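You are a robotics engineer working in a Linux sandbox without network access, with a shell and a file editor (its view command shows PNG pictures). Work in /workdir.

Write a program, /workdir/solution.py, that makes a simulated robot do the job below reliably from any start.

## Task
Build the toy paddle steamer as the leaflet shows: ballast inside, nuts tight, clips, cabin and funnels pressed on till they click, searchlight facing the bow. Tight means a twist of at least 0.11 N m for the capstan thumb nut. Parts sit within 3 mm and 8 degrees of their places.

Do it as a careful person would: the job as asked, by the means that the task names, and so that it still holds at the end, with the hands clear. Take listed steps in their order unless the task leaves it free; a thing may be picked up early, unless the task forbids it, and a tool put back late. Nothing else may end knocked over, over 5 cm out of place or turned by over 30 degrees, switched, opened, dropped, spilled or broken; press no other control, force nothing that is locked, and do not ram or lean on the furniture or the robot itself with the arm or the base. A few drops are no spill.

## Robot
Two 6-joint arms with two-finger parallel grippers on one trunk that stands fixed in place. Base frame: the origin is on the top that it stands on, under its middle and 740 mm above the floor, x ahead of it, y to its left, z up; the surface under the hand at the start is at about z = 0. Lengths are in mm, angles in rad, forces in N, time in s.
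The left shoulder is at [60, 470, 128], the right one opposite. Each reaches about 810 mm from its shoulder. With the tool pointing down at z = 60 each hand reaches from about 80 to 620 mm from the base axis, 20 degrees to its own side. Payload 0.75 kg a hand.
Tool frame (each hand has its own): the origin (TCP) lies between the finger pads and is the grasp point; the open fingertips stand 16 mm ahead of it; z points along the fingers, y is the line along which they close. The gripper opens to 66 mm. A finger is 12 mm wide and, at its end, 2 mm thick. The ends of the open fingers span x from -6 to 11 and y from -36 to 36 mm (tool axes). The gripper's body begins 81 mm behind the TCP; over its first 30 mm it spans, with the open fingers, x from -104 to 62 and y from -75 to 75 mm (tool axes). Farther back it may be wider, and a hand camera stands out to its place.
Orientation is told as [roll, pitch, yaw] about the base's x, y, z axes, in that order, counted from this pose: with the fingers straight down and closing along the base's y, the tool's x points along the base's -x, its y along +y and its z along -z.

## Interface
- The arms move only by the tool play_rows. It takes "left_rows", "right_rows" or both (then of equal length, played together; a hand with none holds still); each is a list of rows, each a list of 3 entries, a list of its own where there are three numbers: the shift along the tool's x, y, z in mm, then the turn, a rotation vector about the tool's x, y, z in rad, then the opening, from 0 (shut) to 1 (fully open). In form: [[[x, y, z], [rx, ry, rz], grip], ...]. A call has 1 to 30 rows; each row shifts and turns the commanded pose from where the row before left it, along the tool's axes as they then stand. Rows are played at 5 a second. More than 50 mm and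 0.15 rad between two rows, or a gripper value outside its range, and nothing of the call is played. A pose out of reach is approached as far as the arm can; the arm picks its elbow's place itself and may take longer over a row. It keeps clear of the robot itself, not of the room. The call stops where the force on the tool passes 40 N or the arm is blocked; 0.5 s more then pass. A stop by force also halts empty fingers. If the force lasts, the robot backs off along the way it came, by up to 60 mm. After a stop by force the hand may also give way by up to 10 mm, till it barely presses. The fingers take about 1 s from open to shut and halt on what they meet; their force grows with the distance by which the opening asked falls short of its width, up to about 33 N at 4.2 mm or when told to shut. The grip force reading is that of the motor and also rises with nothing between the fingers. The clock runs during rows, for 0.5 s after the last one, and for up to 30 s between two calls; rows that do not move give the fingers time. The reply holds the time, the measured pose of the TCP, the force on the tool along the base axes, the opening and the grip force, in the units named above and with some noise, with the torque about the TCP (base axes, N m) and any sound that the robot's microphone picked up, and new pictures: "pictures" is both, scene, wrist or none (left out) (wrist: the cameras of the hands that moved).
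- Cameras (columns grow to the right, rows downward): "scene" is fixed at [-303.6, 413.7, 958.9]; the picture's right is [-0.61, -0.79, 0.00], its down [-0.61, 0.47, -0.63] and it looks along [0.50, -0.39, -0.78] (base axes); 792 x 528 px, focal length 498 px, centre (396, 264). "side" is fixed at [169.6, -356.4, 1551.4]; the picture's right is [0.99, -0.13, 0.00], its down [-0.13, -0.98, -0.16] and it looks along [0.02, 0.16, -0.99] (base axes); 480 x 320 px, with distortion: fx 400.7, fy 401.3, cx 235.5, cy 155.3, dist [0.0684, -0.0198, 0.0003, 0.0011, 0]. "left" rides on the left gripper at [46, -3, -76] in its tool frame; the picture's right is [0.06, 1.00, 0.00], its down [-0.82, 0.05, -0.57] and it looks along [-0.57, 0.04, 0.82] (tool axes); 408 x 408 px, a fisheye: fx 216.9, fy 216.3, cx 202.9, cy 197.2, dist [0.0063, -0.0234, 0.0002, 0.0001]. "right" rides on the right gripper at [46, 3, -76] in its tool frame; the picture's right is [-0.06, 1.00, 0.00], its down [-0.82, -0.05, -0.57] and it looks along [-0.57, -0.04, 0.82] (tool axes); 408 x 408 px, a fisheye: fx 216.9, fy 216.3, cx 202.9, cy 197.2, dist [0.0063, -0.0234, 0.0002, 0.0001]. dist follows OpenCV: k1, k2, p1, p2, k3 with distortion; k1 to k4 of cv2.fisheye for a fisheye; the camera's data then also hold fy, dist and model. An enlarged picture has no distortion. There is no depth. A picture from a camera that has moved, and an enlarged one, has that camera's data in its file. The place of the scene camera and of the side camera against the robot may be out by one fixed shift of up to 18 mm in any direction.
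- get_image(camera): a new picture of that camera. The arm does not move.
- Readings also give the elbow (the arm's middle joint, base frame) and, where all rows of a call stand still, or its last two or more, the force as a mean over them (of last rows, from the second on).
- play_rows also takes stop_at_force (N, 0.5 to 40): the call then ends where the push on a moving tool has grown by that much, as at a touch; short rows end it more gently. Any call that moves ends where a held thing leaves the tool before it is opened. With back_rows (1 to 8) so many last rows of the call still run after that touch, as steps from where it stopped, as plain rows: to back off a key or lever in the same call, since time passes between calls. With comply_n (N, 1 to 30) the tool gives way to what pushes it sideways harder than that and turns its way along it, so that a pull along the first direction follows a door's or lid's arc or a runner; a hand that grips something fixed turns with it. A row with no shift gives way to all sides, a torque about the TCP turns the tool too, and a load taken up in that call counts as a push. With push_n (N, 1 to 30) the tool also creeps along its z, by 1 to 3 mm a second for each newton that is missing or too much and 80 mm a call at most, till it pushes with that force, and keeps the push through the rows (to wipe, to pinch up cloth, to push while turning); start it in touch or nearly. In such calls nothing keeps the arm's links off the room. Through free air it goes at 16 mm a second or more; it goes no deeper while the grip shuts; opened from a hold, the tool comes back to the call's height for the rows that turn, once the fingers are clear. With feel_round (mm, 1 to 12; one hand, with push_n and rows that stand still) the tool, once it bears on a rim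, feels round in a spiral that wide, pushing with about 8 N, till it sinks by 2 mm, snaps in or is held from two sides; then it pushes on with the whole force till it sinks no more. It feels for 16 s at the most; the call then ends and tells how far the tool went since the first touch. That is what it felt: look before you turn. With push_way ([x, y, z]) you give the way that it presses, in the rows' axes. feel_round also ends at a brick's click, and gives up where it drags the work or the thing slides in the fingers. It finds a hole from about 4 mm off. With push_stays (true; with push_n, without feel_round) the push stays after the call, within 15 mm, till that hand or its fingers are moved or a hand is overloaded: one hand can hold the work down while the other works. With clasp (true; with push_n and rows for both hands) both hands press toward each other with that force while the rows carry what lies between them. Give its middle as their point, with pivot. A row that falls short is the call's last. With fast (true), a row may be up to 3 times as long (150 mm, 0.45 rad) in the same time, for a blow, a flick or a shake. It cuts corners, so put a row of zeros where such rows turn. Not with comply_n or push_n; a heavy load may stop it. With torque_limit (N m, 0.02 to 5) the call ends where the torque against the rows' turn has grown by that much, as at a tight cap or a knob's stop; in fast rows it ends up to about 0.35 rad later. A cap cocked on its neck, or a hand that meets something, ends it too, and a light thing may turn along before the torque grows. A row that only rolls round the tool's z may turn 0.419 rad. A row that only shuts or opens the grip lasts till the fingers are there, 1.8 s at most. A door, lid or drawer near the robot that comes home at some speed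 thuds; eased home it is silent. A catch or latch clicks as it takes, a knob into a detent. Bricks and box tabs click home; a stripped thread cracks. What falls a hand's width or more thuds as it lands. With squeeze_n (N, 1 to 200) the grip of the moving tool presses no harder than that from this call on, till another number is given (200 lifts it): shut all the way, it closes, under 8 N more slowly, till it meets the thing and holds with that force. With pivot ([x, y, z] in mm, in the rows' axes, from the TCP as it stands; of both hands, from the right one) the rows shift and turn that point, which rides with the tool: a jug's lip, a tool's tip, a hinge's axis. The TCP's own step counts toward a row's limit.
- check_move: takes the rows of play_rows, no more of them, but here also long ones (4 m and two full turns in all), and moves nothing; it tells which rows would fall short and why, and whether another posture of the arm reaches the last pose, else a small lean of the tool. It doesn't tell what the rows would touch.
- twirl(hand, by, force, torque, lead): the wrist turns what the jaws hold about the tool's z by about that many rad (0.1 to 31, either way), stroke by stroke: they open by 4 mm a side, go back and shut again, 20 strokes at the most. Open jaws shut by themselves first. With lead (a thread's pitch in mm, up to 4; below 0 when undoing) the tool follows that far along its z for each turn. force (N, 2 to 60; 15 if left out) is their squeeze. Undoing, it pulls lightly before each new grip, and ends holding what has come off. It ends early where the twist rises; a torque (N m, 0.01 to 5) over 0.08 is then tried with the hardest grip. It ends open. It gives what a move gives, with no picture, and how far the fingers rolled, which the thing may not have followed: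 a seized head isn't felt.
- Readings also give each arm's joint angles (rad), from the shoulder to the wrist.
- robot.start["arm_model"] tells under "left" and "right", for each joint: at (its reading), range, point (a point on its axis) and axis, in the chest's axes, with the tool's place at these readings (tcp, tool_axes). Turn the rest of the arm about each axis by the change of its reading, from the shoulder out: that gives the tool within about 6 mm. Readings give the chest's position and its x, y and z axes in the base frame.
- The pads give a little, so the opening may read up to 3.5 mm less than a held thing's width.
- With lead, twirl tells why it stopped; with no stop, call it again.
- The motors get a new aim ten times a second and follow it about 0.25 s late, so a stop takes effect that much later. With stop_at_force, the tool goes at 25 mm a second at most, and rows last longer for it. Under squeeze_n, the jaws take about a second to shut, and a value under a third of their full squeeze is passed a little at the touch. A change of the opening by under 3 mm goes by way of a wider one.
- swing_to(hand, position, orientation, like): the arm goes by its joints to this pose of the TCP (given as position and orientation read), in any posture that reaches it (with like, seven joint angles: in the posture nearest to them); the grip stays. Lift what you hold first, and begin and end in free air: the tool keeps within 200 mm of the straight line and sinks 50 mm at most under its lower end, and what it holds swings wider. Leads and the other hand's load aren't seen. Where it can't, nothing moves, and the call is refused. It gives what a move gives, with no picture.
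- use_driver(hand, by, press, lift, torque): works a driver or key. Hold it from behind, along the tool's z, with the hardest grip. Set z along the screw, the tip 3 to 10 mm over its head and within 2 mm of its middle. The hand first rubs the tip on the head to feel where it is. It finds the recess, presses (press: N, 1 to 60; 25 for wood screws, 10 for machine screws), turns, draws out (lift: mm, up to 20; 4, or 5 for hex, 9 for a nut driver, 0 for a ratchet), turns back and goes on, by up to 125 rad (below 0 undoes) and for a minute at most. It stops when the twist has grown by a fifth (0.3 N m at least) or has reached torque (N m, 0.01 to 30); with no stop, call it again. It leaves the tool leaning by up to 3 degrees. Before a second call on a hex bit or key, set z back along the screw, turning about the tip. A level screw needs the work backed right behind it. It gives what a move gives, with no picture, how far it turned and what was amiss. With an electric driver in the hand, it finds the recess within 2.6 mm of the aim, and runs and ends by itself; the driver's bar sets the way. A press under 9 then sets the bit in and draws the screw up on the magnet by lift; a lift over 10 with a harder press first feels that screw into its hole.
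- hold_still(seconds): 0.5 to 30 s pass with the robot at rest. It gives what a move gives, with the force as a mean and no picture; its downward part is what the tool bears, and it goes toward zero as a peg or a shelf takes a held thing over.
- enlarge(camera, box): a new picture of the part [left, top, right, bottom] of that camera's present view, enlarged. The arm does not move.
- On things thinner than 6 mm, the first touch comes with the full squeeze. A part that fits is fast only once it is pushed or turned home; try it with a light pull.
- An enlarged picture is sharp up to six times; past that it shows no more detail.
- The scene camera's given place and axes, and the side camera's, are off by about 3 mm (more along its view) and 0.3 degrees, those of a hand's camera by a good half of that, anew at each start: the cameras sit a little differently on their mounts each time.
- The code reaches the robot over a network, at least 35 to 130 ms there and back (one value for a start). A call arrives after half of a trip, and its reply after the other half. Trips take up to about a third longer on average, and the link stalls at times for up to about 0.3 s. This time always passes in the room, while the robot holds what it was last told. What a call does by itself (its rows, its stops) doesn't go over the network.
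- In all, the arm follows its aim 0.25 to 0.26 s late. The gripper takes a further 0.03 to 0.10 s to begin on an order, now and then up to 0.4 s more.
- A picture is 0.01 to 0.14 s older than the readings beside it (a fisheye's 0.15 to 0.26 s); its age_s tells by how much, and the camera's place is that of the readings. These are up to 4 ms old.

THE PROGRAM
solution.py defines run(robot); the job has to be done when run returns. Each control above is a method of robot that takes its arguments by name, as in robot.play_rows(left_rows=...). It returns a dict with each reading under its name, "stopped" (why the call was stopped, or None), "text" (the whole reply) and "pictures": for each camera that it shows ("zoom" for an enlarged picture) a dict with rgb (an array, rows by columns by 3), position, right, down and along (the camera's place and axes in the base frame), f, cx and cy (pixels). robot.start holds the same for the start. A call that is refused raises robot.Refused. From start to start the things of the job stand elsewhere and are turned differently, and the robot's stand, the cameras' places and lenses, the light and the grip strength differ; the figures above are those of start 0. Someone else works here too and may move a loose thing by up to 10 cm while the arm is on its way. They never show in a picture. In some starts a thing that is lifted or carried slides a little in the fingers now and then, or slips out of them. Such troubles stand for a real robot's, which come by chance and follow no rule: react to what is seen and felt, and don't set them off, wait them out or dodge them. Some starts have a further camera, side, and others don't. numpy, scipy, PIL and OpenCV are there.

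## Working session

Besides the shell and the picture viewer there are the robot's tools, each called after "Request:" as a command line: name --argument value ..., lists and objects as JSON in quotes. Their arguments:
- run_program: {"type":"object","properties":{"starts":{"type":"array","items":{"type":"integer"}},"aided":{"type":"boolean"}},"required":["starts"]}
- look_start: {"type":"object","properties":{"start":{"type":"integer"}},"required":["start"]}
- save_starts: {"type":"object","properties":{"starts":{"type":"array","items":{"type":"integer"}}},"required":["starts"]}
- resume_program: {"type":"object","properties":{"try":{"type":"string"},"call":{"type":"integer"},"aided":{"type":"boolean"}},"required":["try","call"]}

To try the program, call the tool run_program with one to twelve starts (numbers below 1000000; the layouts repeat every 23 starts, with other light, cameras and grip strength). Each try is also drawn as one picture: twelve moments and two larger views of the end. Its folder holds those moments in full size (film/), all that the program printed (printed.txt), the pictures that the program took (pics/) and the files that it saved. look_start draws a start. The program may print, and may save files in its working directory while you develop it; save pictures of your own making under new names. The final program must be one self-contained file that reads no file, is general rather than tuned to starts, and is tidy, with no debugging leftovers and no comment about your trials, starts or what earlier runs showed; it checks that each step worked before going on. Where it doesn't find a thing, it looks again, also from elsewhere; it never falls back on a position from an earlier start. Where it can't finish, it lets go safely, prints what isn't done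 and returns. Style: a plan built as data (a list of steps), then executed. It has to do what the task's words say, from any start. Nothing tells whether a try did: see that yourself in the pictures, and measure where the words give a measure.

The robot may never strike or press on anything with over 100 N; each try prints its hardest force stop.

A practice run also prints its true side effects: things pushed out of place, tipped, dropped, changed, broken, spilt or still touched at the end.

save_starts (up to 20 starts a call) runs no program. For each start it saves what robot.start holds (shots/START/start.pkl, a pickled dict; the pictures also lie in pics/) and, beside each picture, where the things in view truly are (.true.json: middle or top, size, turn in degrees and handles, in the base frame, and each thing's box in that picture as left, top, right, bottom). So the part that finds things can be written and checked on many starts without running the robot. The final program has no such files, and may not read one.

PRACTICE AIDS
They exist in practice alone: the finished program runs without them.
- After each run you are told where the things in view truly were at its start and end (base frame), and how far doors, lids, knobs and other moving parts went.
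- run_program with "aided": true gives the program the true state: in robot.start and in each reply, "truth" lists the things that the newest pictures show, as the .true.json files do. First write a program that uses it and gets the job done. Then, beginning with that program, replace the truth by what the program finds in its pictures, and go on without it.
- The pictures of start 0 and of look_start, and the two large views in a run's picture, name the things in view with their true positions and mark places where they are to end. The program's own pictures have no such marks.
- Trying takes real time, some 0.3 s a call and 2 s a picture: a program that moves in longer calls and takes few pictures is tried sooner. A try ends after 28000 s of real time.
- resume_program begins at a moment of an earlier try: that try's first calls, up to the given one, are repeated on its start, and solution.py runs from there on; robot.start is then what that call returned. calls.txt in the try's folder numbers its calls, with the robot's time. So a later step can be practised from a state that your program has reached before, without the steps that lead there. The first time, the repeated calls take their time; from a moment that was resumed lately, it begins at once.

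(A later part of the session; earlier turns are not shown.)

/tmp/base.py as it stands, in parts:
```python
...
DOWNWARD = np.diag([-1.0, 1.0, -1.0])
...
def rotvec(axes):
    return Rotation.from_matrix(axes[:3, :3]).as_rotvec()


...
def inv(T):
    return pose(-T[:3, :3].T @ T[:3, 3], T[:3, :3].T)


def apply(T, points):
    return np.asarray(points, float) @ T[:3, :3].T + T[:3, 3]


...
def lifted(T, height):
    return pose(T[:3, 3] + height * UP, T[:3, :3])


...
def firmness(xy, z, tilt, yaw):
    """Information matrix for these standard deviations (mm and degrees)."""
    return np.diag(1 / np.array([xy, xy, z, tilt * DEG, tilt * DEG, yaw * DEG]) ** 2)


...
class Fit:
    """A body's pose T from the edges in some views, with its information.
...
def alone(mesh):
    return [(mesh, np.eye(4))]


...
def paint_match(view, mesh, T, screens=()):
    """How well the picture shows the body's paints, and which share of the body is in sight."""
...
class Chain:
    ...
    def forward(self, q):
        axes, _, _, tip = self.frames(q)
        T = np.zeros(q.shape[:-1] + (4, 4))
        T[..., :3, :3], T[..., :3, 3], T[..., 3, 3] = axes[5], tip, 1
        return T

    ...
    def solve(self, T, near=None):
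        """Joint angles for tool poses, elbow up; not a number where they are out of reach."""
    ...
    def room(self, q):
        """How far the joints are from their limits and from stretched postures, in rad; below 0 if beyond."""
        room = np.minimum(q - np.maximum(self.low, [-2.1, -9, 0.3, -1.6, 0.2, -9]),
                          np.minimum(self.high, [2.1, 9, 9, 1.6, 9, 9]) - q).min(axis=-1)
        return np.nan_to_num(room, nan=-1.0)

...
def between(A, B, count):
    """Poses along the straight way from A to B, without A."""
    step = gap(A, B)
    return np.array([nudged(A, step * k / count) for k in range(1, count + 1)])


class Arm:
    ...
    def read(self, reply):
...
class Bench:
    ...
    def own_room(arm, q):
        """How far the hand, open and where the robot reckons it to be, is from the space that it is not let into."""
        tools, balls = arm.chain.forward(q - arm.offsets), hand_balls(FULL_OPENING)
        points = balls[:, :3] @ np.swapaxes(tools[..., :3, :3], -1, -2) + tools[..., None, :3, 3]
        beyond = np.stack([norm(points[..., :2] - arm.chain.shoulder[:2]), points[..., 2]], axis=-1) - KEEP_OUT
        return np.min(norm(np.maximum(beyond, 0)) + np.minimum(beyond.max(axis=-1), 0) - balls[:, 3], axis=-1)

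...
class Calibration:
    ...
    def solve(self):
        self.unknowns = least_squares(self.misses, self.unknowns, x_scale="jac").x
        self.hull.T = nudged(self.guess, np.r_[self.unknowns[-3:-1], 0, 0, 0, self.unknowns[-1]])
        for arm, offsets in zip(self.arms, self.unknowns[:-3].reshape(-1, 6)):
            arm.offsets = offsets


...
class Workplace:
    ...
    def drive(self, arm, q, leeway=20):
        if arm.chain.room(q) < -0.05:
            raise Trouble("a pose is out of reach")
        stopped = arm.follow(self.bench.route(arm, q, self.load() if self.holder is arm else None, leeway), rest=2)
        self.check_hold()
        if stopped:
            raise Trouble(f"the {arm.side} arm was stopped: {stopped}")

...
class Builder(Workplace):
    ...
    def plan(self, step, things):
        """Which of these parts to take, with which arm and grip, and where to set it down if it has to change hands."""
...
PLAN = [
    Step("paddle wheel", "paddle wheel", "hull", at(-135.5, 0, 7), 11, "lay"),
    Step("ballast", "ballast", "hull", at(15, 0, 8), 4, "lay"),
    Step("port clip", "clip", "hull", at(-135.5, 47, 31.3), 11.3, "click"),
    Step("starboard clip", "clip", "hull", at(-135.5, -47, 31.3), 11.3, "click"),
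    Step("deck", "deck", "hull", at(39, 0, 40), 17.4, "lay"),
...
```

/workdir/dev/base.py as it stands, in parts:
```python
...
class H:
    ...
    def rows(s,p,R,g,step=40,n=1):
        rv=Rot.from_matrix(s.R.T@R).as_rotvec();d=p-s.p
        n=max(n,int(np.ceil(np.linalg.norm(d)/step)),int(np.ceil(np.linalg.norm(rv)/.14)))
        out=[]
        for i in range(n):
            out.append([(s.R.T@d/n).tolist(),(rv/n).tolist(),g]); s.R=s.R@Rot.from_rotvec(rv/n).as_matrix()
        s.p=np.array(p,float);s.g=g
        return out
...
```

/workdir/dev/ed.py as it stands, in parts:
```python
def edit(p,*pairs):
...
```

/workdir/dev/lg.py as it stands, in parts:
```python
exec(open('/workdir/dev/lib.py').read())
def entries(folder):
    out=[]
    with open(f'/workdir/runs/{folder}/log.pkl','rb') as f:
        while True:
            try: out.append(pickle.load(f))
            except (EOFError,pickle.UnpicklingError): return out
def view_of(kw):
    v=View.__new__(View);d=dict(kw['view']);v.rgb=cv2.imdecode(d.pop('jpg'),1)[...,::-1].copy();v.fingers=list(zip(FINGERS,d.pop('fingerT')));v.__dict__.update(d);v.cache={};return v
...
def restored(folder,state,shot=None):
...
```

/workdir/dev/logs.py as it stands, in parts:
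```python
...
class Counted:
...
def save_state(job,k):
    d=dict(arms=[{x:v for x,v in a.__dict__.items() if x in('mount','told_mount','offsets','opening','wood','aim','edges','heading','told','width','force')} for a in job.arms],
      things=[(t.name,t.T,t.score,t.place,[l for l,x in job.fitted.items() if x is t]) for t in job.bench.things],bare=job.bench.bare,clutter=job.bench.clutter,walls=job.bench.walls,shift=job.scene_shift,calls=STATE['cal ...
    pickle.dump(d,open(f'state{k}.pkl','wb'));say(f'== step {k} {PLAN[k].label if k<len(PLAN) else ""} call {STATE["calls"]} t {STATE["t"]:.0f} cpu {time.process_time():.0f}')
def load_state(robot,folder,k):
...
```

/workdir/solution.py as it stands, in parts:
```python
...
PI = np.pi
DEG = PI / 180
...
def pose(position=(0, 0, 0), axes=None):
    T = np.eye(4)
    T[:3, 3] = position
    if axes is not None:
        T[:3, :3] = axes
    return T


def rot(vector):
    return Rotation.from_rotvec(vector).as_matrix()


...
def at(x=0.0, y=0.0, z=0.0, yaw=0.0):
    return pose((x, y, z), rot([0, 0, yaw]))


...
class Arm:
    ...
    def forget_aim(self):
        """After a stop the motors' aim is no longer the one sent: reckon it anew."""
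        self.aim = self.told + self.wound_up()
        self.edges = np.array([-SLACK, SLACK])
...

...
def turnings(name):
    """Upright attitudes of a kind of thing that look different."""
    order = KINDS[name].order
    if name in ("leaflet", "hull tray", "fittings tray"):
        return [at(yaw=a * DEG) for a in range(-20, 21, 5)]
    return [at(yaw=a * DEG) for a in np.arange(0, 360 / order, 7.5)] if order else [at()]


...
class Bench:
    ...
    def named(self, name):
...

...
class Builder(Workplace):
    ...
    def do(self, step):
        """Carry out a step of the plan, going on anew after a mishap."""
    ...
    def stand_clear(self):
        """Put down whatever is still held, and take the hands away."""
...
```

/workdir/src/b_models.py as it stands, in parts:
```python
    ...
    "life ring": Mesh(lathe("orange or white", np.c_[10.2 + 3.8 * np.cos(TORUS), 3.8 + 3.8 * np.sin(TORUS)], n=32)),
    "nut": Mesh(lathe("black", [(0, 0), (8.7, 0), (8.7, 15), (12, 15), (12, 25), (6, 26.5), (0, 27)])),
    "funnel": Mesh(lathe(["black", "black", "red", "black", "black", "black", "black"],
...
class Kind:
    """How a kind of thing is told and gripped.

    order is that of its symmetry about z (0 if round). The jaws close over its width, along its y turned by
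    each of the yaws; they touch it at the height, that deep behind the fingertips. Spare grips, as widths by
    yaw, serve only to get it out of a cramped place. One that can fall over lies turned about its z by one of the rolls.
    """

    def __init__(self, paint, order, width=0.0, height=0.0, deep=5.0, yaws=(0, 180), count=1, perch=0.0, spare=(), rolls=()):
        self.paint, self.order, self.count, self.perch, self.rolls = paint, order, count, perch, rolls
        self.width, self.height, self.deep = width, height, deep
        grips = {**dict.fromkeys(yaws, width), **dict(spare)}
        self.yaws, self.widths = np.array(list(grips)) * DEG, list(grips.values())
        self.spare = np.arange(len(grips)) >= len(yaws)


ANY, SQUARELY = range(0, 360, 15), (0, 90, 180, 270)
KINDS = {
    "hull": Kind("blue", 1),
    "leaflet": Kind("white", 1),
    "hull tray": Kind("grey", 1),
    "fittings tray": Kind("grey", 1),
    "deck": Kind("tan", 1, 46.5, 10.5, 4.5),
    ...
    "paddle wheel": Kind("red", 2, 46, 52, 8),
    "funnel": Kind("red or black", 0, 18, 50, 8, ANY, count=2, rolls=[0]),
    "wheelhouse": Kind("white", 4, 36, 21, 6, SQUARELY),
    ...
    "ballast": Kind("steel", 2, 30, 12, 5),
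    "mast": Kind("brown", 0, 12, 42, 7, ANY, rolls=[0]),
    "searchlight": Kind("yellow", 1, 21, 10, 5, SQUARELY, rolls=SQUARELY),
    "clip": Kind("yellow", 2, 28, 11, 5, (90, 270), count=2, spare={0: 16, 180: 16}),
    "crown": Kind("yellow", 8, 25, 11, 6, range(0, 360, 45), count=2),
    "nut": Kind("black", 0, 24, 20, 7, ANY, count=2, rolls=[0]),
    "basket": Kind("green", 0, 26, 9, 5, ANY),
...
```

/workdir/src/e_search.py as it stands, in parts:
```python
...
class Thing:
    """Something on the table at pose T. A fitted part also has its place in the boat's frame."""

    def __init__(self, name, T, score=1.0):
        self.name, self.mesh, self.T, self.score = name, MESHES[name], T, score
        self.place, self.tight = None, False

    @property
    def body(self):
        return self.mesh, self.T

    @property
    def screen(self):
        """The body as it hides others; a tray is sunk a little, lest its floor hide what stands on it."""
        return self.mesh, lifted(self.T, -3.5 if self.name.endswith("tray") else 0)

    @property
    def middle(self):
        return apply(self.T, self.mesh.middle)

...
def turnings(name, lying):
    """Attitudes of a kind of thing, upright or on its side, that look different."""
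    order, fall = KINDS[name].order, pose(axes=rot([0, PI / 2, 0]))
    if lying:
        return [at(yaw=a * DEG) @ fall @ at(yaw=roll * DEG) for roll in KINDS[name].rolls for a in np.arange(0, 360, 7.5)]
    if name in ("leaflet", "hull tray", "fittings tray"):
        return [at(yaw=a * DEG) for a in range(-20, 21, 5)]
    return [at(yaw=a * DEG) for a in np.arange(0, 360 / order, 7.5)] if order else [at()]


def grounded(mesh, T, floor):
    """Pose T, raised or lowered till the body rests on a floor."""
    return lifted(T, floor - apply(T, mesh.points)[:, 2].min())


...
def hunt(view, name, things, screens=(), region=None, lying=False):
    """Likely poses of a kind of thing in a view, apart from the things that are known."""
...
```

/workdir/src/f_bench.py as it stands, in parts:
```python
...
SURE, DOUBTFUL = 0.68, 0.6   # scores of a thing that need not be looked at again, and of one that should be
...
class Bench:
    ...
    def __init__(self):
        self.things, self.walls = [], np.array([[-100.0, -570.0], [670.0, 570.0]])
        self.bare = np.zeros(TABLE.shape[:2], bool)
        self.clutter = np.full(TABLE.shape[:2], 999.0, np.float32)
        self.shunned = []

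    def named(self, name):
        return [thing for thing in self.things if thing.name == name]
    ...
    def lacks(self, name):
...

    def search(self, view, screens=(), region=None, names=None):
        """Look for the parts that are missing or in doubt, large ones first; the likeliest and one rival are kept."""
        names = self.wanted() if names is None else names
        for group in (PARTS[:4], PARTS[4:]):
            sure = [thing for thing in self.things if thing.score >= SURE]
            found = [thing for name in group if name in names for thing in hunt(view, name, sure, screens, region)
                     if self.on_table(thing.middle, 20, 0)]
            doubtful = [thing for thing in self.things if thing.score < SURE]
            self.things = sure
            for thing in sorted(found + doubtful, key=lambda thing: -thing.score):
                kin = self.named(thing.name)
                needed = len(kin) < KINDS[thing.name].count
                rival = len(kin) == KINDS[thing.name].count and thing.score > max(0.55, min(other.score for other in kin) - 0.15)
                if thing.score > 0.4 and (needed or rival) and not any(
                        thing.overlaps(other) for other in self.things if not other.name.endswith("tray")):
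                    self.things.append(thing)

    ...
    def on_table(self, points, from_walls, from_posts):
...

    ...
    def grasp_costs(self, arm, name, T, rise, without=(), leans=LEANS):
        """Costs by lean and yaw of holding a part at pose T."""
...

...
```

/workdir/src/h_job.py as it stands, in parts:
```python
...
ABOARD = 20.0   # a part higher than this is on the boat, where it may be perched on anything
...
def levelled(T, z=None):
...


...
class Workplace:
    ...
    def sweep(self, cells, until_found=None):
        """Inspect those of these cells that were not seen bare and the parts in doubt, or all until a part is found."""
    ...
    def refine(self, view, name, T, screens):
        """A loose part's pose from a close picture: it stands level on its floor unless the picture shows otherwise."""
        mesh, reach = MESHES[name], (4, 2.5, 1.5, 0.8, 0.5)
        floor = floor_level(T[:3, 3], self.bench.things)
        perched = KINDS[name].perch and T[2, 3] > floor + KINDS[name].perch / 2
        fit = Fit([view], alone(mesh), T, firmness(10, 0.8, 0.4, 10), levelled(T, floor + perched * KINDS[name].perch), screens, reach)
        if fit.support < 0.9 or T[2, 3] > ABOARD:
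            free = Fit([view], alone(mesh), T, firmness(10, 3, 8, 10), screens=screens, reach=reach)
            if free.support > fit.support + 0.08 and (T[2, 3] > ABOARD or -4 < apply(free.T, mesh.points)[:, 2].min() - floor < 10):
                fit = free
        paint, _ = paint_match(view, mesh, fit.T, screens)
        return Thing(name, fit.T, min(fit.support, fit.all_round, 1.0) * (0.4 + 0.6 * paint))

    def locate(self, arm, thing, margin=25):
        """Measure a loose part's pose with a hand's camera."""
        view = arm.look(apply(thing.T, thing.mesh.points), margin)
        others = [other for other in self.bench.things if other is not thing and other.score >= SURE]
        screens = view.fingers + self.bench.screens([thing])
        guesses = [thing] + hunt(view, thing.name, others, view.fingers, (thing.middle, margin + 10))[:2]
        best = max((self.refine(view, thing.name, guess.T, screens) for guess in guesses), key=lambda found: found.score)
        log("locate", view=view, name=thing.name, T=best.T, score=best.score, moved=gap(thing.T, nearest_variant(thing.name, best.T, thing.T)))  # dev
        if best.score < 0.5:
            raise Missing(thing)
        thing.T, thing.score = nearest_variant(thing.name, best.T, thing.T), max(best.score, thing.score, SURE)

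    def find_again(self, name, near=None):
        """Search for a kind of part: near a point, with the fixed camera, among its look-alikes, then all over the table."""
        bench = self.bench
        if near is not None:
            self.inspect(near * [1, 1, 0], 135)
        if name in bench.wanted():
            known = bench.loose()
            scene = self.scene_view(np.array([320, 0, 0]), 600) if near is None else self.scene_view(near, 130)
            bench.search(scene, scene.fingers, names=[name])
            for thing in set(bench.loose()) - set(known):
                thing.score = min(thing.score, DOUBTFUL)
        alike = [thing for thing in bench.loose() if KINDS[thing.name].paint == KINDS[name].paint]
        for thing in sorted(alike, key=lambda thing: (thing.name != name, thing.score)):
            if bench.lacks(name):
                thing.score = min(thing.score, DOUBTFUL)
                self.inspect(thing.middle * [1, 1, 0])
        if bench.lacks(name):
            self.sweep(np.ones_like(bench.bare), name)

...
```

```bash
cd /workdir && python3 - <<'E'
import sys
sys.path.insert(0,'/workdir/dev'); from ed import edit
edit('src/b_models.py',
('''[(0, 0), (8.7, 0), (8.7, 15), (12, 15), (12, 25), (6, 26.5), (0, 27)]''','''[(0, 0), (8.9, 0), (8.9, 2.2), (6.9, 5), (6.9, 12), (12, 15), (12, 25), (8.5, 27.5), (0, 28.3)]'''))
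edit('src/e_search.py',
('''    @property
    def lying(self):
        return self.T[2, 2] < 0.5

''',''),
('''def grounded(mesh, T, floor):''','''def on_its_side(name, T):
    return bool(KINDS[name].rolls) and T[2, 2] < 0.5


def grounded(mesh, T, floor):'''))
edit('src/f_bench.py',
('''        self.shunned = []

''','''        self.shunned, self.toppled = [], []   # tool poses tried in vain; kinds of part that may have fallen over

'''),
('''            found = [thing for name in group if name in names for thing in hunt(view, name, sure, screens, region)
                     if self.on_table(thing.middle, 20, 0)]''','''            found = [thing for name in group if name in names for lying in {False, name in self.toppled}
                     for thing in hunt(view, name, sure, screens, region, lying) if self.on_table(thing.middle, 20, 0)]'''))
edit('src/h_job.py',
('''        fit = Fit([view], alone(mesh), T, firmness(10, 0.8, 0.4, 10), levelled(T, floor + perched * KINDS[name].perch), screens, reach)
''','''        resting = grounded(mesh, T, floor) if on_its_side(name, T) else levelled(T, floor + perched * KINDS[name].perch)
        fit = Fit([view], alone(mesh), T, firmness(10, 0.8, 0.4, 10), resting, screens, reach)
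'''),
('''        paint, _ = paint_match(view, mesh, fit.T, screens)
        return Thing(name, fit.T, min(fit.support, fit.all_round, 1.0) * (0.4 + 0.6 * paint))''',
'''        paint, _ = paint_match(view, mesh, fit.T, screens)
        sunken = T[2, 3] <= ABOARD and apply(fit.T, mesh.points)[:, 2].min() < floor - 7
        return Thing(name, fit.T, 0.0 if sunken else min(fit.support, fit.all_round, 1.0) * (0.4 + 0.6 * paint))'''),
('''(thing.middle, margin + 10))[:2]''','''(thing.middle, margin + 10),
                                 on_its_side(thing.name, thing.T))[:2]'''),
('''    def find_again(self, name, near=None):
        """Search for a kind of part: near a point, with the fixed camera, among its look-alikes, then all over the table."""
        bench = self.bench
''','''    def look_about(self, name, near):
        """Search for a kind of part near a point, with the fixed camera, and among its look-alikes."""
        bench = self.bench
'''),
('''        if bench.lacks(name):
            self.sweep(np.ones_like(bench.bare), name)
''','''
    def find_again(self, name, near=None):
        """Search for a kind of part where it is likeliest, then on its side as well, then all over the table."""
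        bench = self.bench
        self.look_about(name, near)
        if bench.lacks(name) and KINDS[name].rolls and name not in bench.toppled:
            bench.toppled.append(name)
            self.look_about(name, near)
        if bench.lacks(name):
            self.sweep(np.ones_like(bench.bare), name)
'''))
E
cat > /tmp/t4.py <<'E'
exec(open('/workdir/dev/lg.py').read())
E=entries('031_start91')
job=restored('031_start91',7)
job.bench.things=[t for t in job.bench.things if t.name!='nut']
for n in (159,292,294,417):
    tag,kw=E[n];v=view_of(kw)
    f=hunt(v,'nut',[t for t in job.bench.things if t.score>=SURE],v.fingers,(np.array([100,30,0]),190),True)
    x=f[0];r=job.refine(v,'nut',x.T,v.fingers)
    print(n,tag,[(x.middle.round().tolist(),round(x.score,2),x.T[:3,2].round(2).tolist()) for x in f[:2]],r.middle,r.score,r.T[:3,2])
    if n==292: keep=r
job.bench.things.append(keep)
log=lambda tag,**k:print(tag,k)
try: print(job.plan(PLAN[7],[keep])[1:])
except Trouble as e: print(e)
for a in job.arms: print(job.bench.grasp_costs(a,'nut',keep.T,55,[keep]).min(axis=1))
E
python3 /tmp/t4.py
```

```text
159 inspect [([37.0, 67.0, 11.0], 0.63, [-0.88, 0.48, 0.02]), ([-3.0, 22.0, 14.0], 0.21, [-0.2, 0.98, -0.02])] [37.23 67.3  11.8 ] 0.6948954153579775 [-0.88  0.48  0.02]
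292 locate [([36.0, 67.0, 10.0], 0.78, [-0.87, 0.46, 0.18]), ([22.0, 27.0, 8.0], 0.24, [0.69, 0.71, -0.12])] [35.68 67.19 10.63] 0.8530176032655408 [-0.87  0.45  0.19]
294 inspect [([37.0, 68.0, 14.0], 0.66, [-0.88, 0.47, 0.05]), ([9.0, -48.0, 13.0], 0.28, [0.91, -0.42, -0.02])] [36.99 67.79 12.21] 0.7176716467346312 [-0.88  0.47  0.05]
417 locate [([36.0, 67.0, 10.0], 0.86, [-0.87, 0.46, 0.17]), ([22.0, 45.0, 11.0], 0.05, [-0.5, -0.87, 0.02])] [36.09 66.76 10.91] 0.8888256758508841 [-0.87  0.46  0.18]
plan {'name': 'nut', 'cost': np.float64(23.393659536794523), 'lean': np.float64(-40.0), 'yaw': np.float64(29.999999999999996), 'side': 'left', 'at': array([47.99, 60.76,  7.91]), 'relay': array([130.,  60.,   0.])}
(<__main__.Arm object at 0x7f272c5e0440>, array([[-0.66, -0.5 ,  0.56, -5.4 ],
       [-0.38,  0.87,  0.32, -3.12],
       [-0.64,  0.  , -0.77, 27.43],
       [ 0.  ,  0.  ,  0.  ,  1.  ]]), 24, array([[  1.,   0.,   0., 130.],
       [  0.,   1.,   0.,  60.],
       [  0.,   0.,   1.,   0.],
       [  0.,   0.,   0.,   1.]]))
[  inf   inf   inf   inf   inf 68.51 35.75 60.15 11.29 50.01 14.34]
[    inf     inf     inf     inf     inf  977.47  675.   1036.72  924.27  828.8  1120.91]
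```

```bash
cd /workdir && python3 - <<'E'
import sys
sys.path.insert(0,'/workdir/dev'); from ed import edit
edit('src/b_models.py',
('''cramped place. One that can fall over lies turned about its z by one of the rolls.
''','''cramped place. Falls are the tilts and rolls at which it may lie on its side.
'''),
('''spare=(), rolls=()):
        self.paint, self.order, self.count, self.perch, self.rolls = paint, order, count, perch, rolls''','''spare=(), falls=()):
        self.paint, self.order, self.count, self.perch = paint, order, count, perch
        self.falls = [pose(axes=rot([0, tilt * DEG, 0])) @ at(yaw=roll * DEG) for tilt, roll in falls]'''),
('''18, 50, 8, ANY, count=2, rolls=[0]),''','''18, 50, 8, ANY, count=2, falls=[(90, 0)]),'''),
('''12, 42, 7, ANY, rolls=[0]),''','''12, 42, 7, ANY, falls=[(90, 0)]),'''),
('''rolls=SQUARELY),''','''falls=[(90, roll) for roll in SQUARELY]),'''),
('''24, 20, 7, ANY, count=2, rolls=[0]),''','''24, 20, 7, ANY, count=2, falls=[(79, 0)]),'''))
edit('src/e_search.py',
('''    order, fall = KINDS[name].order, pose(axes=rot([0, PI / 2, 0]))
''','''    order = KINDS[name].order
'''),
('''@ fall @ at(yaw=roll * DEG) for roll in KINDS[name].rolls for''','''@ fall for fall in KINDS[name].falls for'''),
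('bool(KINDS[name].rolls)','bool(KINDS[name].falls)'))
edit('src/h_job.py',('KINDS[name].rolls','KINDS[name].falls'))
E
python3 /tmp/t4.py | cut -c1-200 | head -5
cat > /tmp/tail.py <<'E'
@guarded
def run(robot):
    job=load_state(Counted(robot),'/workdir/runs/031_start91',7)
    for a in job.arms: a.read(robot.start);a.forget_aim();a.opening=1.0
    nut=min(job.bench.named('nut'),key=lambda t:abs(t.T[0,3]-420));nut.T=at(100.2,31.85,0)
    for k in (7,8):
        save_state(job,k);job.do(PLAN[k])
    job.stand_clear()
E
cp solution.py /tmp/sol_dev.py; python3 dev/build.py dev/logs.py /tmp/tail.py; cat dev/build.py | head -20
```

```text
159 inspect [([36.0, 68.0, 9.0], 0.63, [-0.87, 0.46, 0.15]), ([17.0, -4.0, 12.0], 0.21, [-0.97, -0.17, 0.17])] [36.24 67.83 11.06] 0.6984718115019202 [-0.87  0.47  0.15]
292 locate [([36.0, 67.0, 10.0], 0.78, [-0.87, 0.45, 0.2]), ([30.0, 34.0, 10.0], 0.11, [-0.68, -0.7, 0.23])] [35.66 67.22 10.48] 0.8501611359319641 [-0.87  0.45  0.2 ]
294 inspect [([36.0, 68.0, 11.0], 0.66, [-0.86, 0.48, 0.16]), ([9.0, -48.0, 12.0], 0.28, [0.86, -0.47, 0.19])] [36.39 67.91 11.68] 0.7102543150546987 [-0.86  0.48  0.16]
417 locate [([36.0, 67.0, 10.0], 0.85, [-0.87, 0.46, 0.2]), ([29.0, 45.0, 18.0], 0.07, [0.3, 0.91, 0.28])] [36.06 66.81 10.61] 0.8858777064980374 [-0.87  0.46  0.2 ]
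plan {'name': 'nut', 'cost': np.float64(24.482315804772263), 'lean': np.float64(-40.0), 'yaw': np.float64(29.999999999999996), 'side': 'left', 'at': array([47.94, 60.8 ,  7.63]), 'relay': array([130.,
2636 lines
import sys,glob,re
# usage: build.py final | build.py [extra dev files...]
final=sys.argv[1:]==['final']
s=''.join(open(f).read() for f in sorted(glob.glob('/workdir/src/*.py')))
if final: s=''.join(l for l in s.splitlines(True) if not l.rstrip().endswith('# dev'))
else: s+=''.join('\n\n'+open(f).read() for f in sys.argv[1:])
compile(s,'solution.py','exec');open('/workdir/solution.py','w').write(s);print(len(s.splitlines()),'lines')
```

Request:
resume_program --try "031_start91" --call 326

```text
start 91: the program ran to its end; ended at 1226 s after 496 calls; force stops 1, the hardest at 61 N; side effects: none; picture: runs/035_start91/film.png
truly, at the start (base frame, mm): toy boat hull middle [326.0, -38.0, 29.0], turned -90.0 degrees; ballast weight middle [310.0, 317.0, 12.0], turned -2.0 degrees; paddle wheel middle [167.0, 299.0, 29.0], turned -117.0 degrees; boat deck middle [440.0, 313.0, 15.0], turned -90.0 degrees; life ring middle [250.0, -267.0, 15.0], turned -90.0 degrees; life ring middle [250.0, -331.0, 15.0], turned -90.0 degrees; wheelhouse middle [521.0, -586.0, 14.0], turned 131.0 degrees; wheelhouse roof middle [314.0, -564.0, 11.0], turned 133.0 degrees; searchlight middle [92.0, -345.0, 16.0], turned -105.0 degrees; funnel crown middle [156.0, -12.0, 7.0], turned 148.0 degrees; funnel crown middle [216.0, 12.0, 7.0], turned 97.0 degrees; mast middle [390.0, -459.0, 56.0], turned -90.0 degrees; lookout basket middle [452.0, -550.0, 7.0], turned 166.0 degrees; pennant middle [566.0, -416.0, 9.0], turned -124.0 degrees; bearing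 clip middle [219.0, 136.0, 8.0], turned 81.0 degrees; bearing clip middle [196.0, -125.0, 8.0], turned -163.0 degrees
truly, at the end (base frame, mm): toy boat hull middle [322.0, -20.0, 29.0], turned -94.0 degrees; paddle wheel middle [331.0, 116.0, 36.0], turned -94.0 degrees; boat deck middle [319.0, -58.0, 51.0], turned -94.0 degrees; life ring middle [362.0, 49.0, 48.0], turned 130.0 degrees; life ring middle [292.0, 54.0, 48.0], turned -33.0 degrees; wheelhouse middle [521.0, -586.0, 14.0], turned 131.0 degrees; wheelhouse roof middle [314.0, -564.0, 11.0], turned 133.0 degrees; searchlight middle [92.0, -345.0, 16.0], turned -105.0 degrees; funnel crown middle [156.0, -12.0, 7.0], turned 148.0 degrees; funnel crown middle [216.0, 12.0, 7.0], turned 97.0 degrees; mast middle [390.0, -459.0, 56.0], turned -90.0 degrees; lookout basket middle [452.0, -550.0, 7.0], turned 166.0 degrees; pennant middle [566.0, -416.0, 9.0], turned -124.0 degrees; bearing clip middle [377.0, 112.0, 40.0], turned 88.0 degrees; bearing clip middle [284.0, 118.0, 40.0], turned -92.0 degrees; capstan thumb nut middle [326.0, 48.0, 57.0], turned -16.0 degrees
cpu 20 mem 206
```

```bash
cd /workdir && grep -v " stroke \| boat \| nut name" runs/035_start91/log.txt | cut -c1-260 | head -70
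```

```text
== step 7 stern nut call 305 t 0 cpu 0
#0 t0 c305 plan name=nut cost=0.24 lean=0.0 yaw=240.0 side=left at=[100.2,31.85,0.0] relay=None
#1 t532 c307 locate name=nut score=0.03 moved=[-0.26,-1.53,0.02,0.0,-0.0,-0.0]
#2 t532 c307 trouble what=Missing('the nut is not where it was')
#3 t540 c310 inspect side=left point=[100.2,31.85,0.0]
#4 t545 c326 plan name=nut cost=10.22 lean=20.0 yaw=90.0 side=left at=[579.33,252.91,0.08] relay=[440.0,250.0,4.0]
#5 t553 c329 locate name=nut score=0.91 moved=[-0.94,0.68,0.03,-0.0,0.01,0.0]
#6 t559 c333 close name=nut score=0.94 moved=[0.22,-0.35,-0.38,0.01,0.0,-0.06]
#7 t564 c336 grip name=nut width=22.3 miss=[0.02,0.16,-0.65,0.0,0.0,-0.01] shift=[0.79,-0.23,1.18,-0.0,-0.0,0.0]
#8 t573 c340 held name=nut support=[0.98,0.98] seen=142 moved=[-0.28,0.16,-0.82,-0.0,-0.01,-0.0]
#9 t579 c343 down name=nut z=-0.41
#10 t584 c346 plan name=nut cost=0.0 lean=0.0 yaw=105.0 side=left at=[436.74,251.26,4.0] relay=None
#11 t586 c348 locate name=nut score=0.76 moved=[-0.25,0.72,0.66,0.0,0.0,-0.0]
#12 t592 c352 close name=nut score=0.9 moved=[-0.25,-0.33,-0.81,-0.0,0.0,-0.04]
#13 t595 c354 grip name=nut width=22.1 miss=[0.17,-0.48,0.32,0.0,-0.0,-0.01] shift=[0.39,-0.02,-0.2,-0.0,-0.0,-0.0]
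#15 t600 c358 held name=nut support=[0.91,0.91] seen=164 moved=[-0.03,0.43,0.65,-0.0,-0.0,-0.01]
#16 t600 c358 mouth name=hull support=0.9 seen=130 moved=[-0.33,0.39,2.56,0.02,-0.0,0.01] hname=nut
#17 t606 c362 held name=nut support=[0.95,0.95] seen=165 moved=[0.15,-0.09,0.03,0.0,0.0,-0.0]
#18 t606 c362 mouth name=hull support=0.87 seen=59 moved=[1.87,-0.13,-0.42,-0.01,-0.0,-0.01] hname=nut
#19 t610 c365 trim tries=2 miss=[0.08,-0.06,0.0,0.23,0.64,-0.38] above=6.9
#20 t613 c367 held name=nut support=[0.94,0.94] seen=165 moved=[0.25,0.09,-0.01,-0.0,0.02,-0.0]
#21 t613 c367 dip name=nut miss=[2.09,0.23,2.36,1.11,-0.3,0.21] slid=0.27
#22 t617 c369 held name=nut support=[0.95,0.95] seen=164 moved=[0.2,-0.16,0.02,-0.0,0.01,0.0]
#23 t617 c369 dip name=nut miss=[3.88,0.03,2.14,1.3,-0.35,0.11] slid=0.25
#24 t623 c372 held name=nut support=[0.94,0.94] seen=164 moved=[0.07,-0.21,0.17,0.0,0.0,-0.0]
#25 t623 c372 dip name=nut miss=[5.53,-0.53,2.63,1.06,-0.3,-0.13] slid=0.28
#27 t628 c377 held name=nut support=[0.91,0.91] seen=167 moved=[0.01,0.64,-0.24,-0.0,0.0,-0.01]
#28 t628 c377 mouth name=hull support=0.81 seen=123 moved=[-0.4,0.12,1.94,0.01,-0.01,0.01] hname=nut
#29 t635 c382 held name=nut support=[0.95,0.95] seen=164 moved=[-0.37,-0.42,-0.01,-0.0,-0.0,0.01]
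#30 t635 c382 mouth name=hull support=0.88 seen=74 moved=[0.8,-0.46,-0.4,-0.01,-0.0,0.0] hname=nut
#31 t646 c390 trim tries=6 miss=[-0.41,-0.1,0.0,0.31,0.03,0.02] above=6.75
#32 t649 c392 held name=nut support=[0.94,0.94] seen=165 moved=[0.31,0.19,0.01,-0.0,0.0,-0.0]
#33 t649 c392 dip name=nut miss=[1.63,0.7,1.86,0.14,0.13,0.14] slid=0.36
#34 t653 c394 held name=nut support=[0.94,0.94] seen=166 moved=[0.23,-0.06,-0.13,0.0,0.01,0.0]
#35 t653 c394 dip name=nut miss=[3.67,0.63,2.0,0.34,0.17,-0.18] slid=0.28
#36 t659 c397 held name=nut support=[0.94,0.94] seen=166 moved=[-0.02,0.09,0.01,0.0,0.0,-0.0]
#37 t659 c397 dip name=nut miss=[3.44,0.39,2.29,0.49,0.28,-0.3] slid=0.09
#39 t664 c402 held name=nut support=[0.92,0.92] seen=165 moved=[0.07,-0.21,-0.01,0.0,0.0,0.0]
#40 t664 c402 mouth name=hull support=0.8 seen=112 moved=[-0.24,0.18,1.88,0.01,-0.0,0.01] hname=nut
#41 t668 c405 held name=nut support=[0.93,0.93] seen=167 moved=[0.23,0.22,0.09,-0.0,0.0,0.0]
#42 t668 c405 mouth name=hull support=0.9 seen=62 moved=[0.98,-0.07,-0.11,-0.01,-0.0,0.0] hname=nut
#43 t671 c407 trim tries=1 miss=[0.31,0.15,0.0,-0.14,0.26,-0.22] above=6.48
#44 t673 c409 held name=nut support=[0.95,0.95] seen=163 moved=[-0.82,-0.1,0.01,0.0,-0.03,-0.0]
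#45 t673 c409 dip name=nut miss=[-0.97,-1.28,-6.28,-0.13,-0.33,0.22] slid=0.82
#46 t675 c410 press newtons=2 left=7.41 force=[-1.55,3.69,-0.05] heard=
#67 t815 c507 loose friction=0.02 twists=[-0.01,-0.02,-0.02,0.01,-0.01,-0.01,-0.01,0.01,-0.03,-0.03,-0.0,0.01,-0.02,-0.01,-0.02,0.02,-0.02,-0.03,-0.01,0.02,0.03,0.0,0.0,0.01,0.01,0.04,0.15] z=74.2
#70 t832 c520 loose friction=0.02 twists=[] z=71.55
#73 t846 c532 tight friction=0.02 stroke=8 twists=[0.42,0.35,0.36] z=74.34
#75 t851 c538 seat name=nut support=0.98 paint=0.9 across=0.41 along=-1.14 turn=[0.27,-0.51,0.43]
== step 8 bow nut call 538 t 851 cpu 7
#76 t867 c571 inspect side=left point=[35.59,67.31,0.0]
#77 t867 c571 plan name=nut cost=42.52 lean=-40.0 yaw=15.0 side=left at=[47.99,62.17,6.32] relay=[200.0,-60.0,0.0]
#78 t881 c574 locate name=nut score=0.86 moved=[0.33,-1.52,1.82,0.03,0.05,-0.0]
   TEXT left hand out of reach, approached as far as the arm can: row 2 (row 2: the arm would meet the robot's body; short by 7.0 mm and 0.017 rad) play_rows 575
   TEXT left hand out of reach, approached as far as the arm can: row 2 (row 2: the arm would meet the robot's body; short by 5.0 mm and 0.017 rad) play_rows 576
   TEXT left hand out of reach, approached as far as the arm can: row 2 (row 2: the arm would meet the robot's body; short by 3.0 mm and 0.0 rad) play_rows 577
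#79 t886 c579 close name=nut score=0.89 moved=[-0.06,-0.0,0.04,-0.0,0.0,0.0]
   TEXT left hand out of reach, approached as far as the arm can: row 1 (row 1: the arm would meet the robot's body; short by 4.0 mm and 0.0 rad) play_rows 582
#80 t891 c583 grip name=nut width=22.8 miss=[-0.04,0.72,1.36,-0.0,-0.01,0.0] shift=[-0.43,-1.04,-1.26,-0.01,0.01,-0.0]
   TEXT left hand out of reach, approached as far as the arm can: row 1 (row 1: the arm would meet the robot's body; short by 8.0 mm and 0.035 rad) play_rows 584
#81 t892 c584 route spare=-0.34 start=[-1.96,0.47,1.96,1.07,0.74,0.68] goal=[-1.47,0.63,1.48,0.8,0.62,-1.26] side=left
   TEXT left hand out of reach, approached as far as the arm can: row 1 (row 1: the arm would meet the robot's body; short by 6.0 mm and 0.017 rad) play_rows 585
   STOPPED play_rows stopped in row 17 (left hand): the force on the tool passed its limit at 61 N (the readings are from after the stop); the commanded pose is now the me [('left_position', [226.3, 264.0, 26.3]), ('left_force', [4.0, -6.2, 0.5]), ('left_joint
#82 t898 c586 trouble what=Trouble('the left arm was stopped: stopped in row 17 (left hand): the force on the tool passed its limit at 61 N (the readings are from after the stop); the commanded pose is now the measured one')
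#83 t910 c591 held name=nut support=[0.46,0.68] seen=236 moved=[-7.92,-1.58,6.71,0.09,-0.2,-0.09]
#84 t918 c595 down name=nut z=-1.95
#85 t922 c598 plan name=nut cost=8.53 lean=0.0 yaw=345.0 side=left at=[396.75,254.18,4.0] relay=[100.0,30.0,0.0]
#86 t926 c600 locate name=nut score=0.75 moved=[-2.4,0.86,0.03,-0.0,0.0,0.0]
#87 t930 c603 close name=nut score=0.91 moved=[-0.11,-0.52,-0.48,-0.0,0.0,-0.05]
#88 t932 c605 grip name=nut width=22.0 miss=[0.16,0.04,-0.31,-0.0,0.0,0.01] shift=[-0.13,0.2,-0.81,-0.0,0.0,-0.0]
```

```bash
cd /workdir && cat dev/tr.py; python3 dev/tr.py 035_start91 582 588 | cut -c1-220; grep -n "" runs/035_start91/calls.txt | sed -n '/: *60[3-8]/p' | cut -c1-200 | head; grep STOPPED runs/035_start91/log.txt | cut -c200-700
```

```text
import pickle,sys,numpy as np
np.set_printoptions(precision=2,suppress=True,linewidth=220)
def traces(folder):
    out=[]
    with open(f'/workdir/runs/{folder}/trace.pkl','rb') as f:
        while True:
            try: out.append(pickle.load(f))
            except (EOFError,pickle.UnpicklingError): return out
if __name__=='__main__':
    a,b=int(sys.argv[2]),int(sys.argv[3])
    for e in traces(sys.argv[1]):
        if a<=e['c']<=b and e['aim'] is not None:
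            print(e['c'],f"t{e['t']:.0f}",e['side'][0],'tool',e['tool'][:3,3].round(1),'lag',((e['aim']-e['told'])*1000).round(0).astype(int),'mid',(e['edges'].mean(0)*1000).round(0).astype(int),'half',(np.diff(e['edges'],axis=0)[0]*500).round(0).astype(int),'F',e['force'].round(0).astype(int),'M',e['torque'],'w',e['width'],e['grasp'])
582 t890 l tool [26.4 74.5 21.4] lag [  2  -2   1  11  -7 -29] mid [  2  -3   2  13  -8 -30] half [ 1 10  8  2  3  2] F [-4  9 18] M [0.53, -0.37, 0.32] w 35.2 2.9
583 t891 l tool [25.9 73.5 20.1] lag [ 12  31   0 -15  16  21] mid [0 0 0 0 0 0] half [ 2 16  6  2  2  2] F [-2  4 11] M [0.14, -0.24, 0.23] w 22.8 33.1
584 t892 l tool [26.2 72.4 20.2] lag [   8 -116  -36 -113   79  162] mid [0 0 0 0 0 0] half [ 2 16  6  2  2  2] F [-1  0  0] M [0.1, -0.3, 0.11] w 22.8 32.5
585 t894 l tool [26.1 72.2 20.2] lag [  485   183  -481  -271  -119 -1944] mid [0 0 0 0 0 0] half [ 2 16  6  2  2  2] F [-1 -3 -2] M [0.04, -0.19, 0.09] w 22.8 32.8
586 t898 l tool [225.1 260.7  28.8] lag [ -190   637 -1051  -514    85 -2346] mid [0 0 0 0 0 0] half [ 2 16  6  2  2  2] F [ 4 -6  0] M [-0.14, 0.08, -0.09] w 22.8 32.8
587 t899 l tool [224.3 261.3  28.6] lag [ 1  2 -2  3  1 -4] mid [0 0 0 0 0 0] half [ 2 16  6  2  2  2] F [ 3 -3  1] M [-0.14, 0.04, -0.09] w 22.8 33.1
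588 t900 l tool [221.2 264.2  57. ] lag [  6  -7 -16  14   3 -10] mid [0 0 0 0 0 0] half [ 2 16  6  2  2  2] F [ 0  0 -6] M [-0.14, 0.07, -0.13] w 22.8 33.1
603:603 890.0 s play_rows
604:604 891.3 s play_rows
605:605 892.1 s play_rows
606:606 893.7 s play_rows
607:607 897.6 s play_rows
608:608 898.8 s play_rows
264.0, 26.3]), ('left_force', [4.0, -6.2, 0.5]), ('left_joint angles', [1.26, -0.178, 0.0, 2.723, -1.271, 0.524, -1.096])]
```

```bash
cd /workdir && grep -c "out of reach" runs/0{2[0-9],3[0-9]}_start*/log.txt | grep -v ":0"; grep -h "out of reach" runs/0{2[4-9],3[0-4]}_start*/log.txt | cut -c1-200 | head -20; sed -n 1,200p runs/035_start91/log.txt | grep -A8 "^#8[89]\|^#9[0-9]" | grep -v " boat " | cut -c1-160 | head -30
```

```text
runs/022_start8/log.txt:1
runs/023_start16/log.txt:20
runs/024_start19/log.txt:65
runs/025_start38/log.txt:2
runs/026_start20/log.txt:2
runs/026_start42/log.txt:28
runs/026_start62/log.txt:26
runs/029_start69/log.txt:1
runs/031_start96/log.txt:2
runs/035_start91/log.txt:6
   TEXT right hand out of reach, approached as far as the arm can: row 5 (row 5: the arm would meet the robot's body; short by 7.0 mm and 0.0 rad) play_rows 927
   TEXT right hand out of reach, approached as far as the arm can: row 2 (row 2: the arm would meet the robot's body; short by 4.0 mm and 0.035 rad) play_rows 929
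   TEXT right hand out of reach, approached as far as the arm can: row 4 (row 4: the arm would meet the robot's body; short by 7.0 mm and 0.07 rad) play_rows 935
   TEXT right hand out of reach, approached as far as the arm can: row 2 (row 2: the arm would meet the robot's body; short by 6.0 mm and 0.0 rad) play_rows 937
   TEXT right hand out of reach, approached as far as the arm can: row 1 (row 1: the arm would meet the robot's body; short by 11.0 mm and 0.0 rad) play_rows 938
   TEXT right hand out of reach, approached as far as the arm can: row 2 (row 2: the arm would meet the robot's body; short by 9.0 mm and 0.0 rad) play_rows 940
   TEXT right hand out of reach, approached as far as the arm can: row 1 (row 1: the arm would meet the robot's body; short by 9.0 mm and 0.0 rad) play_rows 941
   TEXT right hand out of reach, approached as far as the arm can: row 1 (row 1: the arm would meet the robot's body; short by 4.0 mm and 0.017 rad) play_rows 942
   TEXT right hand out of reach, approached as far as the arm can: row 1 (row 1: the arm would meet the robot's body; short by 8.0 mm and 0.0 rad) play_rows 943
   TEXT right hand out of reach, approached as far as the arm can: row 1 (row 1: the arm would meet the robot's body; short by 3.0 mm and 0.017 rad) play_rows 944
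   TEXT right hand out of reach, approached as far as the arm can: row 8 (row 8: the arm would meet the robot's body; short by 9.0 mm and 0.07 rad) play_rows 952
   TEXT right hand out of reach, approached as far as the arm can: row 13 (row 13: the arm would meet the robot's body; short by 4.0 mm and 0.0 rad) play_rows 955
   TEXT right hand out of reach, approached as far as the arm can: row 2 (row 2: the arm would meet the robot's body; short by 14.0 mm and 0.017 rad) play_rows 957
   TEXT right hand out of reach, approached as far as the arm can: row 2 (row 2: the arm would meet the robot's body; short by 6.0 mm and 0.017 rad) play_rows 958
   TEXT right hand out of reach, approached as far as the arm can: row 2 (row 2: the arm would meet the robot's body; short by 13.0 mm and 0.0 rad) play_rows 959
   TEXT right hand out of reach, approached as far as the arm can: row 2 (row 2: the arm would meet the robot's body; short by 12.0 mm and 0.0 rad) play_rows 960
   TEXT right hand out of reach, approached as far as the arm can: row 2 (row 2: the arm would meet the robot's body; short by 9.0 mm and 0.0 rad) play_rows 962
   TEXT right hand out of reach, approached as far as the arm can: row 2 (row 2: the arm would meet the robot's body; short by 10.0 mm and 0.0 rad) play_rows 963
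   TEXT right hand out of reach, approached as far as the arm can: row 1 (row 1: the arm would meet the robot's body; short by 3.0 mm and 0.017 rad) play_rows 964
   TEXT right hand out of reach, approached as far as the arm can: row 2 (row 2: the arm would meet the robot's body; short by 10.0 mm and 0.0 rad) play_rows 965
#88 t932 c605 grip name=nut width=22.0 miss=[0.16,0.04,-0.31,-0.0,0.0,0.01] shift=[-0.13,0.2,-0.81,-0.0,0.0,-0.0]
#89 t939 c608 held name=nut support=[0.95,0.95] seen=166 moved=[0.26,0.36,0.29,-0.01,-0.0,-0.0]
#90 t944 c610 down name=nut z=0.81
#91 t948 c613 plan name=nut cost=0.41 lean=0.0 yaw=255.0 side=right at=[98.22,31.66,0.0] relay=None
#92 t960 c617 locate name=nut score=0.91 moved=[-0.8,-1.56,2.97,0.0,0.01,-0.0]
#93 t965 c621 close name=nut score=0.83 moved=[0.02,-0.16,-0.11,0.0,-0.0,-0.04]
#94 t972 c625 grip name=nut width=22.3 miss=[0.56,-0.25,-1.34,0.0,-0.01,-0.0] shift=[-0.09,-0.21,-0.1,-0.0,0.0,0.0]
#96 t978 c629 held name=nut support=[0.9,0.9] seen=169 moved=[0.21,-0.22,0.19,0.0,-0.0,0.01]
#97 t978 c629 mouth name=hull support=0.93 seen=54 moved=[0.45,-0.05,0.25,-0.0,-0.0,-0.01] hname=nut
#98 t982 c632 held name=nut support=[0.95,0.95] seen=170 moved=[0.24,0.32,-0.46,-0.0,-0.0,0.01]
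#99 t982 c632 mouth name=hull support=0.83 seen=47 moved=[0.44,1.74,0.87,-0.0,-0.0,0.01] hname=nut
#100 t988 c636 trim tries=3 miss=[-0.19,-0.41,0.0,-1.24,0.28,-0.09] above=3.79
#101 t990 c638 held name=nut support=[0.94,0.94] seen=174 moved=[1.52,-0.24,0.04,0.0,0.06,0.0]
#102 t990 c638 dip name=nut miss=[1.16,0.16,0.92,-2.05,1.75,0.05] slid=1.54
#103 t995 c640 held name=nut support=[0.94,0.94] seen=176 moved=[0.71,0.63,-0.22,-0.0,0.05,-0.01]
#104 t995 c640 dip name=nut miss=[1.4,-0.06,0.61,-4.05,3.18,0.56] slid=0.97
#105 t1001 c643 held name=nut support=[0.93,0.93] seen=175 moved=[0.14,-0.53,0.0,0.0,0.01,0.0]
#106 t1001 c643 dip name=nut miss=[0.75,-1.21,1.32,-4.58,3.3,0.15] slid=0.55
```

```bash
cd /workdir && cat > /tmp/tail.py <<'E'
@guarded
def run(robot):
    job=load_state(Counted(robot),'/workdir/runs/031_start91',7)
    for a in job.arms: a.read(robot.start);a.forget_aim();a.opening=1.0;a.offsets=np.zeros(6)
    arm=job.arms[0];arm.forget_aim()
    job.drive(arm,arm.chain.solve(pose((200,150,260),DOWNWARD)))
    rng=np.random.default_rng(1);out=[]
    for k in range(900):
        a=rng.uniform(-0.3,1.9);r=rng.uniform(90,150);z=rng.choice([15,25,50,80,120,200])
        lean=rng.choice([0,0,20,-20,40,-40])*DEG
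        R=(at(yaw=rng.uniform(-PI,PI))@pose(axes=rot([0,lean,0])@DOWNWARD))[:3,:3]
        far=pose((200*np.cos(a),200*np.sin(a),z),R);near=pose((30*np.cos(a),30*np.sin(a),z),R)
        way=np.r_[[far],between(far,near,17)];qs=arm.chain.solve(way)
        if arm.chain.room(qs)[:14].min()<0.05 or job.bench.own_room(arm,qs[:14]).min()<10: continue
        q0=qs[0];path=list(arm.chain.forward(np.linspace(arm.aim,arm.chain.solve(lifted(far,260-z)),5)[1:]))
        if np.isnan(path).any(): continue
        path+=list(way);before=arm.chain.forward(arm.aim);rows=[]
        for T in path:
            row=inv(before)@T;rows.append([row[:3,3].tolist(),rotvec(row).tolist(),1.0]);before=T
        try: t=robot.check_move(left_rows=rows)['text']
        except robot.Refused as e: t='REF '+str(e)
        out.append((np.array(path),t))
        if len(out)>=150: break
    pickle.dump(out,open('probe.pkl','wb'))
    for p,t in out[:4]: print(t[:400])
E
python3 dev/build.py dev/logs.py /tmp/tail.py
```

```text
2653 lines
```

Request:
resume_program --try "031_start91" --call 326

```text
start 91: the program ran to its end; ended at 549 s after 151 calls; force stops 0; side effects: none; picture: runs/036_start91/film.png
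truly, at the start (base frame, mm): toy boat hull middle [326.0, -38.0, 29.0], turned -90.0 degrees; ballast weight middle [310.0, 317.0, 12.0], turned -2.0 degrees; paddle wheel middle [167.0, 299.0, 29.0], turned -117.0 degrees; boat deck middle [440.0, 313.0, 15.0], turned -90.0 degrees; life ring middle [250.0, -267.0, 15.0], turned -90.0 degrees; life ring middle [250.0, -331.0, 15.0], turned -90.0 degrees; wheelhouse middle [521.0, -586.0, 14.0], turned 131.0 degrees; wheelhouse roof middle [314.0, -564.0, 11.0], turned 133.0 degrees; searchlight middle [92.0, -345.0, 16.0], turned -105.0 degrees; funnel crown middle [156.0, -12.0, 7.0], turned 148.0 degrees; funnel crown middle [216.0, 12.0, 7.0], turned 97.0 degrees; mast middle [390.0, -459.0, 56.0], turned -90.0 degrees; lookout basket middle [452.0, -550.0, 7.0], turned 166.0 degrees; pennant middle [566.0, -416.0, 9.0], turned -124.0 degrees; bearing clip middle [219.0, 136.0, 8.0], turned 81.0 degrees; bearing clip middle [196.0, -125.0, 8.0], turned -163.0 degrees
truly, at the end (base frame, mm): toy boat hull middle [324.0, -34.0, 29.0], turned -89.0 degrees; paddle wheel middle [322.0, 101.0, 36.0], turned -89.0 degrees; boat deck middle [324.0, -72.0, 51.0], turned -90.0 degrees; life ring middle [359.0, 37.0, 48.0], turned 134.0 degrees; life ring middle [289.0, 36.0, 48.0], turned -28.0 degrees; wheelhouse middle [521.0, -586.0, 14.0], turned 131.0 degrees; wheelhouse roof middle [314.0, -564.0, 11.0], turned 133.0 degrees; searchlight middle [92.0, -345.0, 16.0], turned -105.0 degrees; funnel crown middle [156.0, -12.0, 7.0], turned 148.0 degrees; funnel crown middle [216.0, 12.0, 7.0], turned 97.0 degrees; mast middle [390.0, -459.0, 56.0], turned -90.0 degrees; lookout basket middle [452.0, -550.0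, 7.0], turned 166.0 degrees; pennant middle [566.0, -416.0, 9.0], turned -124.0 degrees; bearing clip middle [369.0, 102.0, 40.0], turned 93.0 degrees; bearing clip middle [275.0, 100.0, 40.0], turned -88.0 degrees; capstan thumb nut middle [582.0, 254.0, 14.0], turned -178.0 degrees
left hand would fall short: row 14, 15, 16, 17, 18, 19, 20, 21, 22 (row 14: the arm would meet the robot's body; short by 5.0 mm and 0.0 rad; no clear posture reaches the last pose from here)
left hand would fall short: row 4, 5, 16, 17, 18, 19, 20, 21, 22 (row 4: joint 5 at its end (1 is at the shoulder); short by 13.0 mm and 0.262 rad; no clear posture reaches the last pose from here)
every row is in reach
left hand would fall short: row 16, 17, 18, 19, 20, 21, 22 (row 16: the arm would meet the robot's body; short by 4.0 mm and 0.0 rad; no clear posture reaches the last pose from here)
cpu 1 mem 106
```

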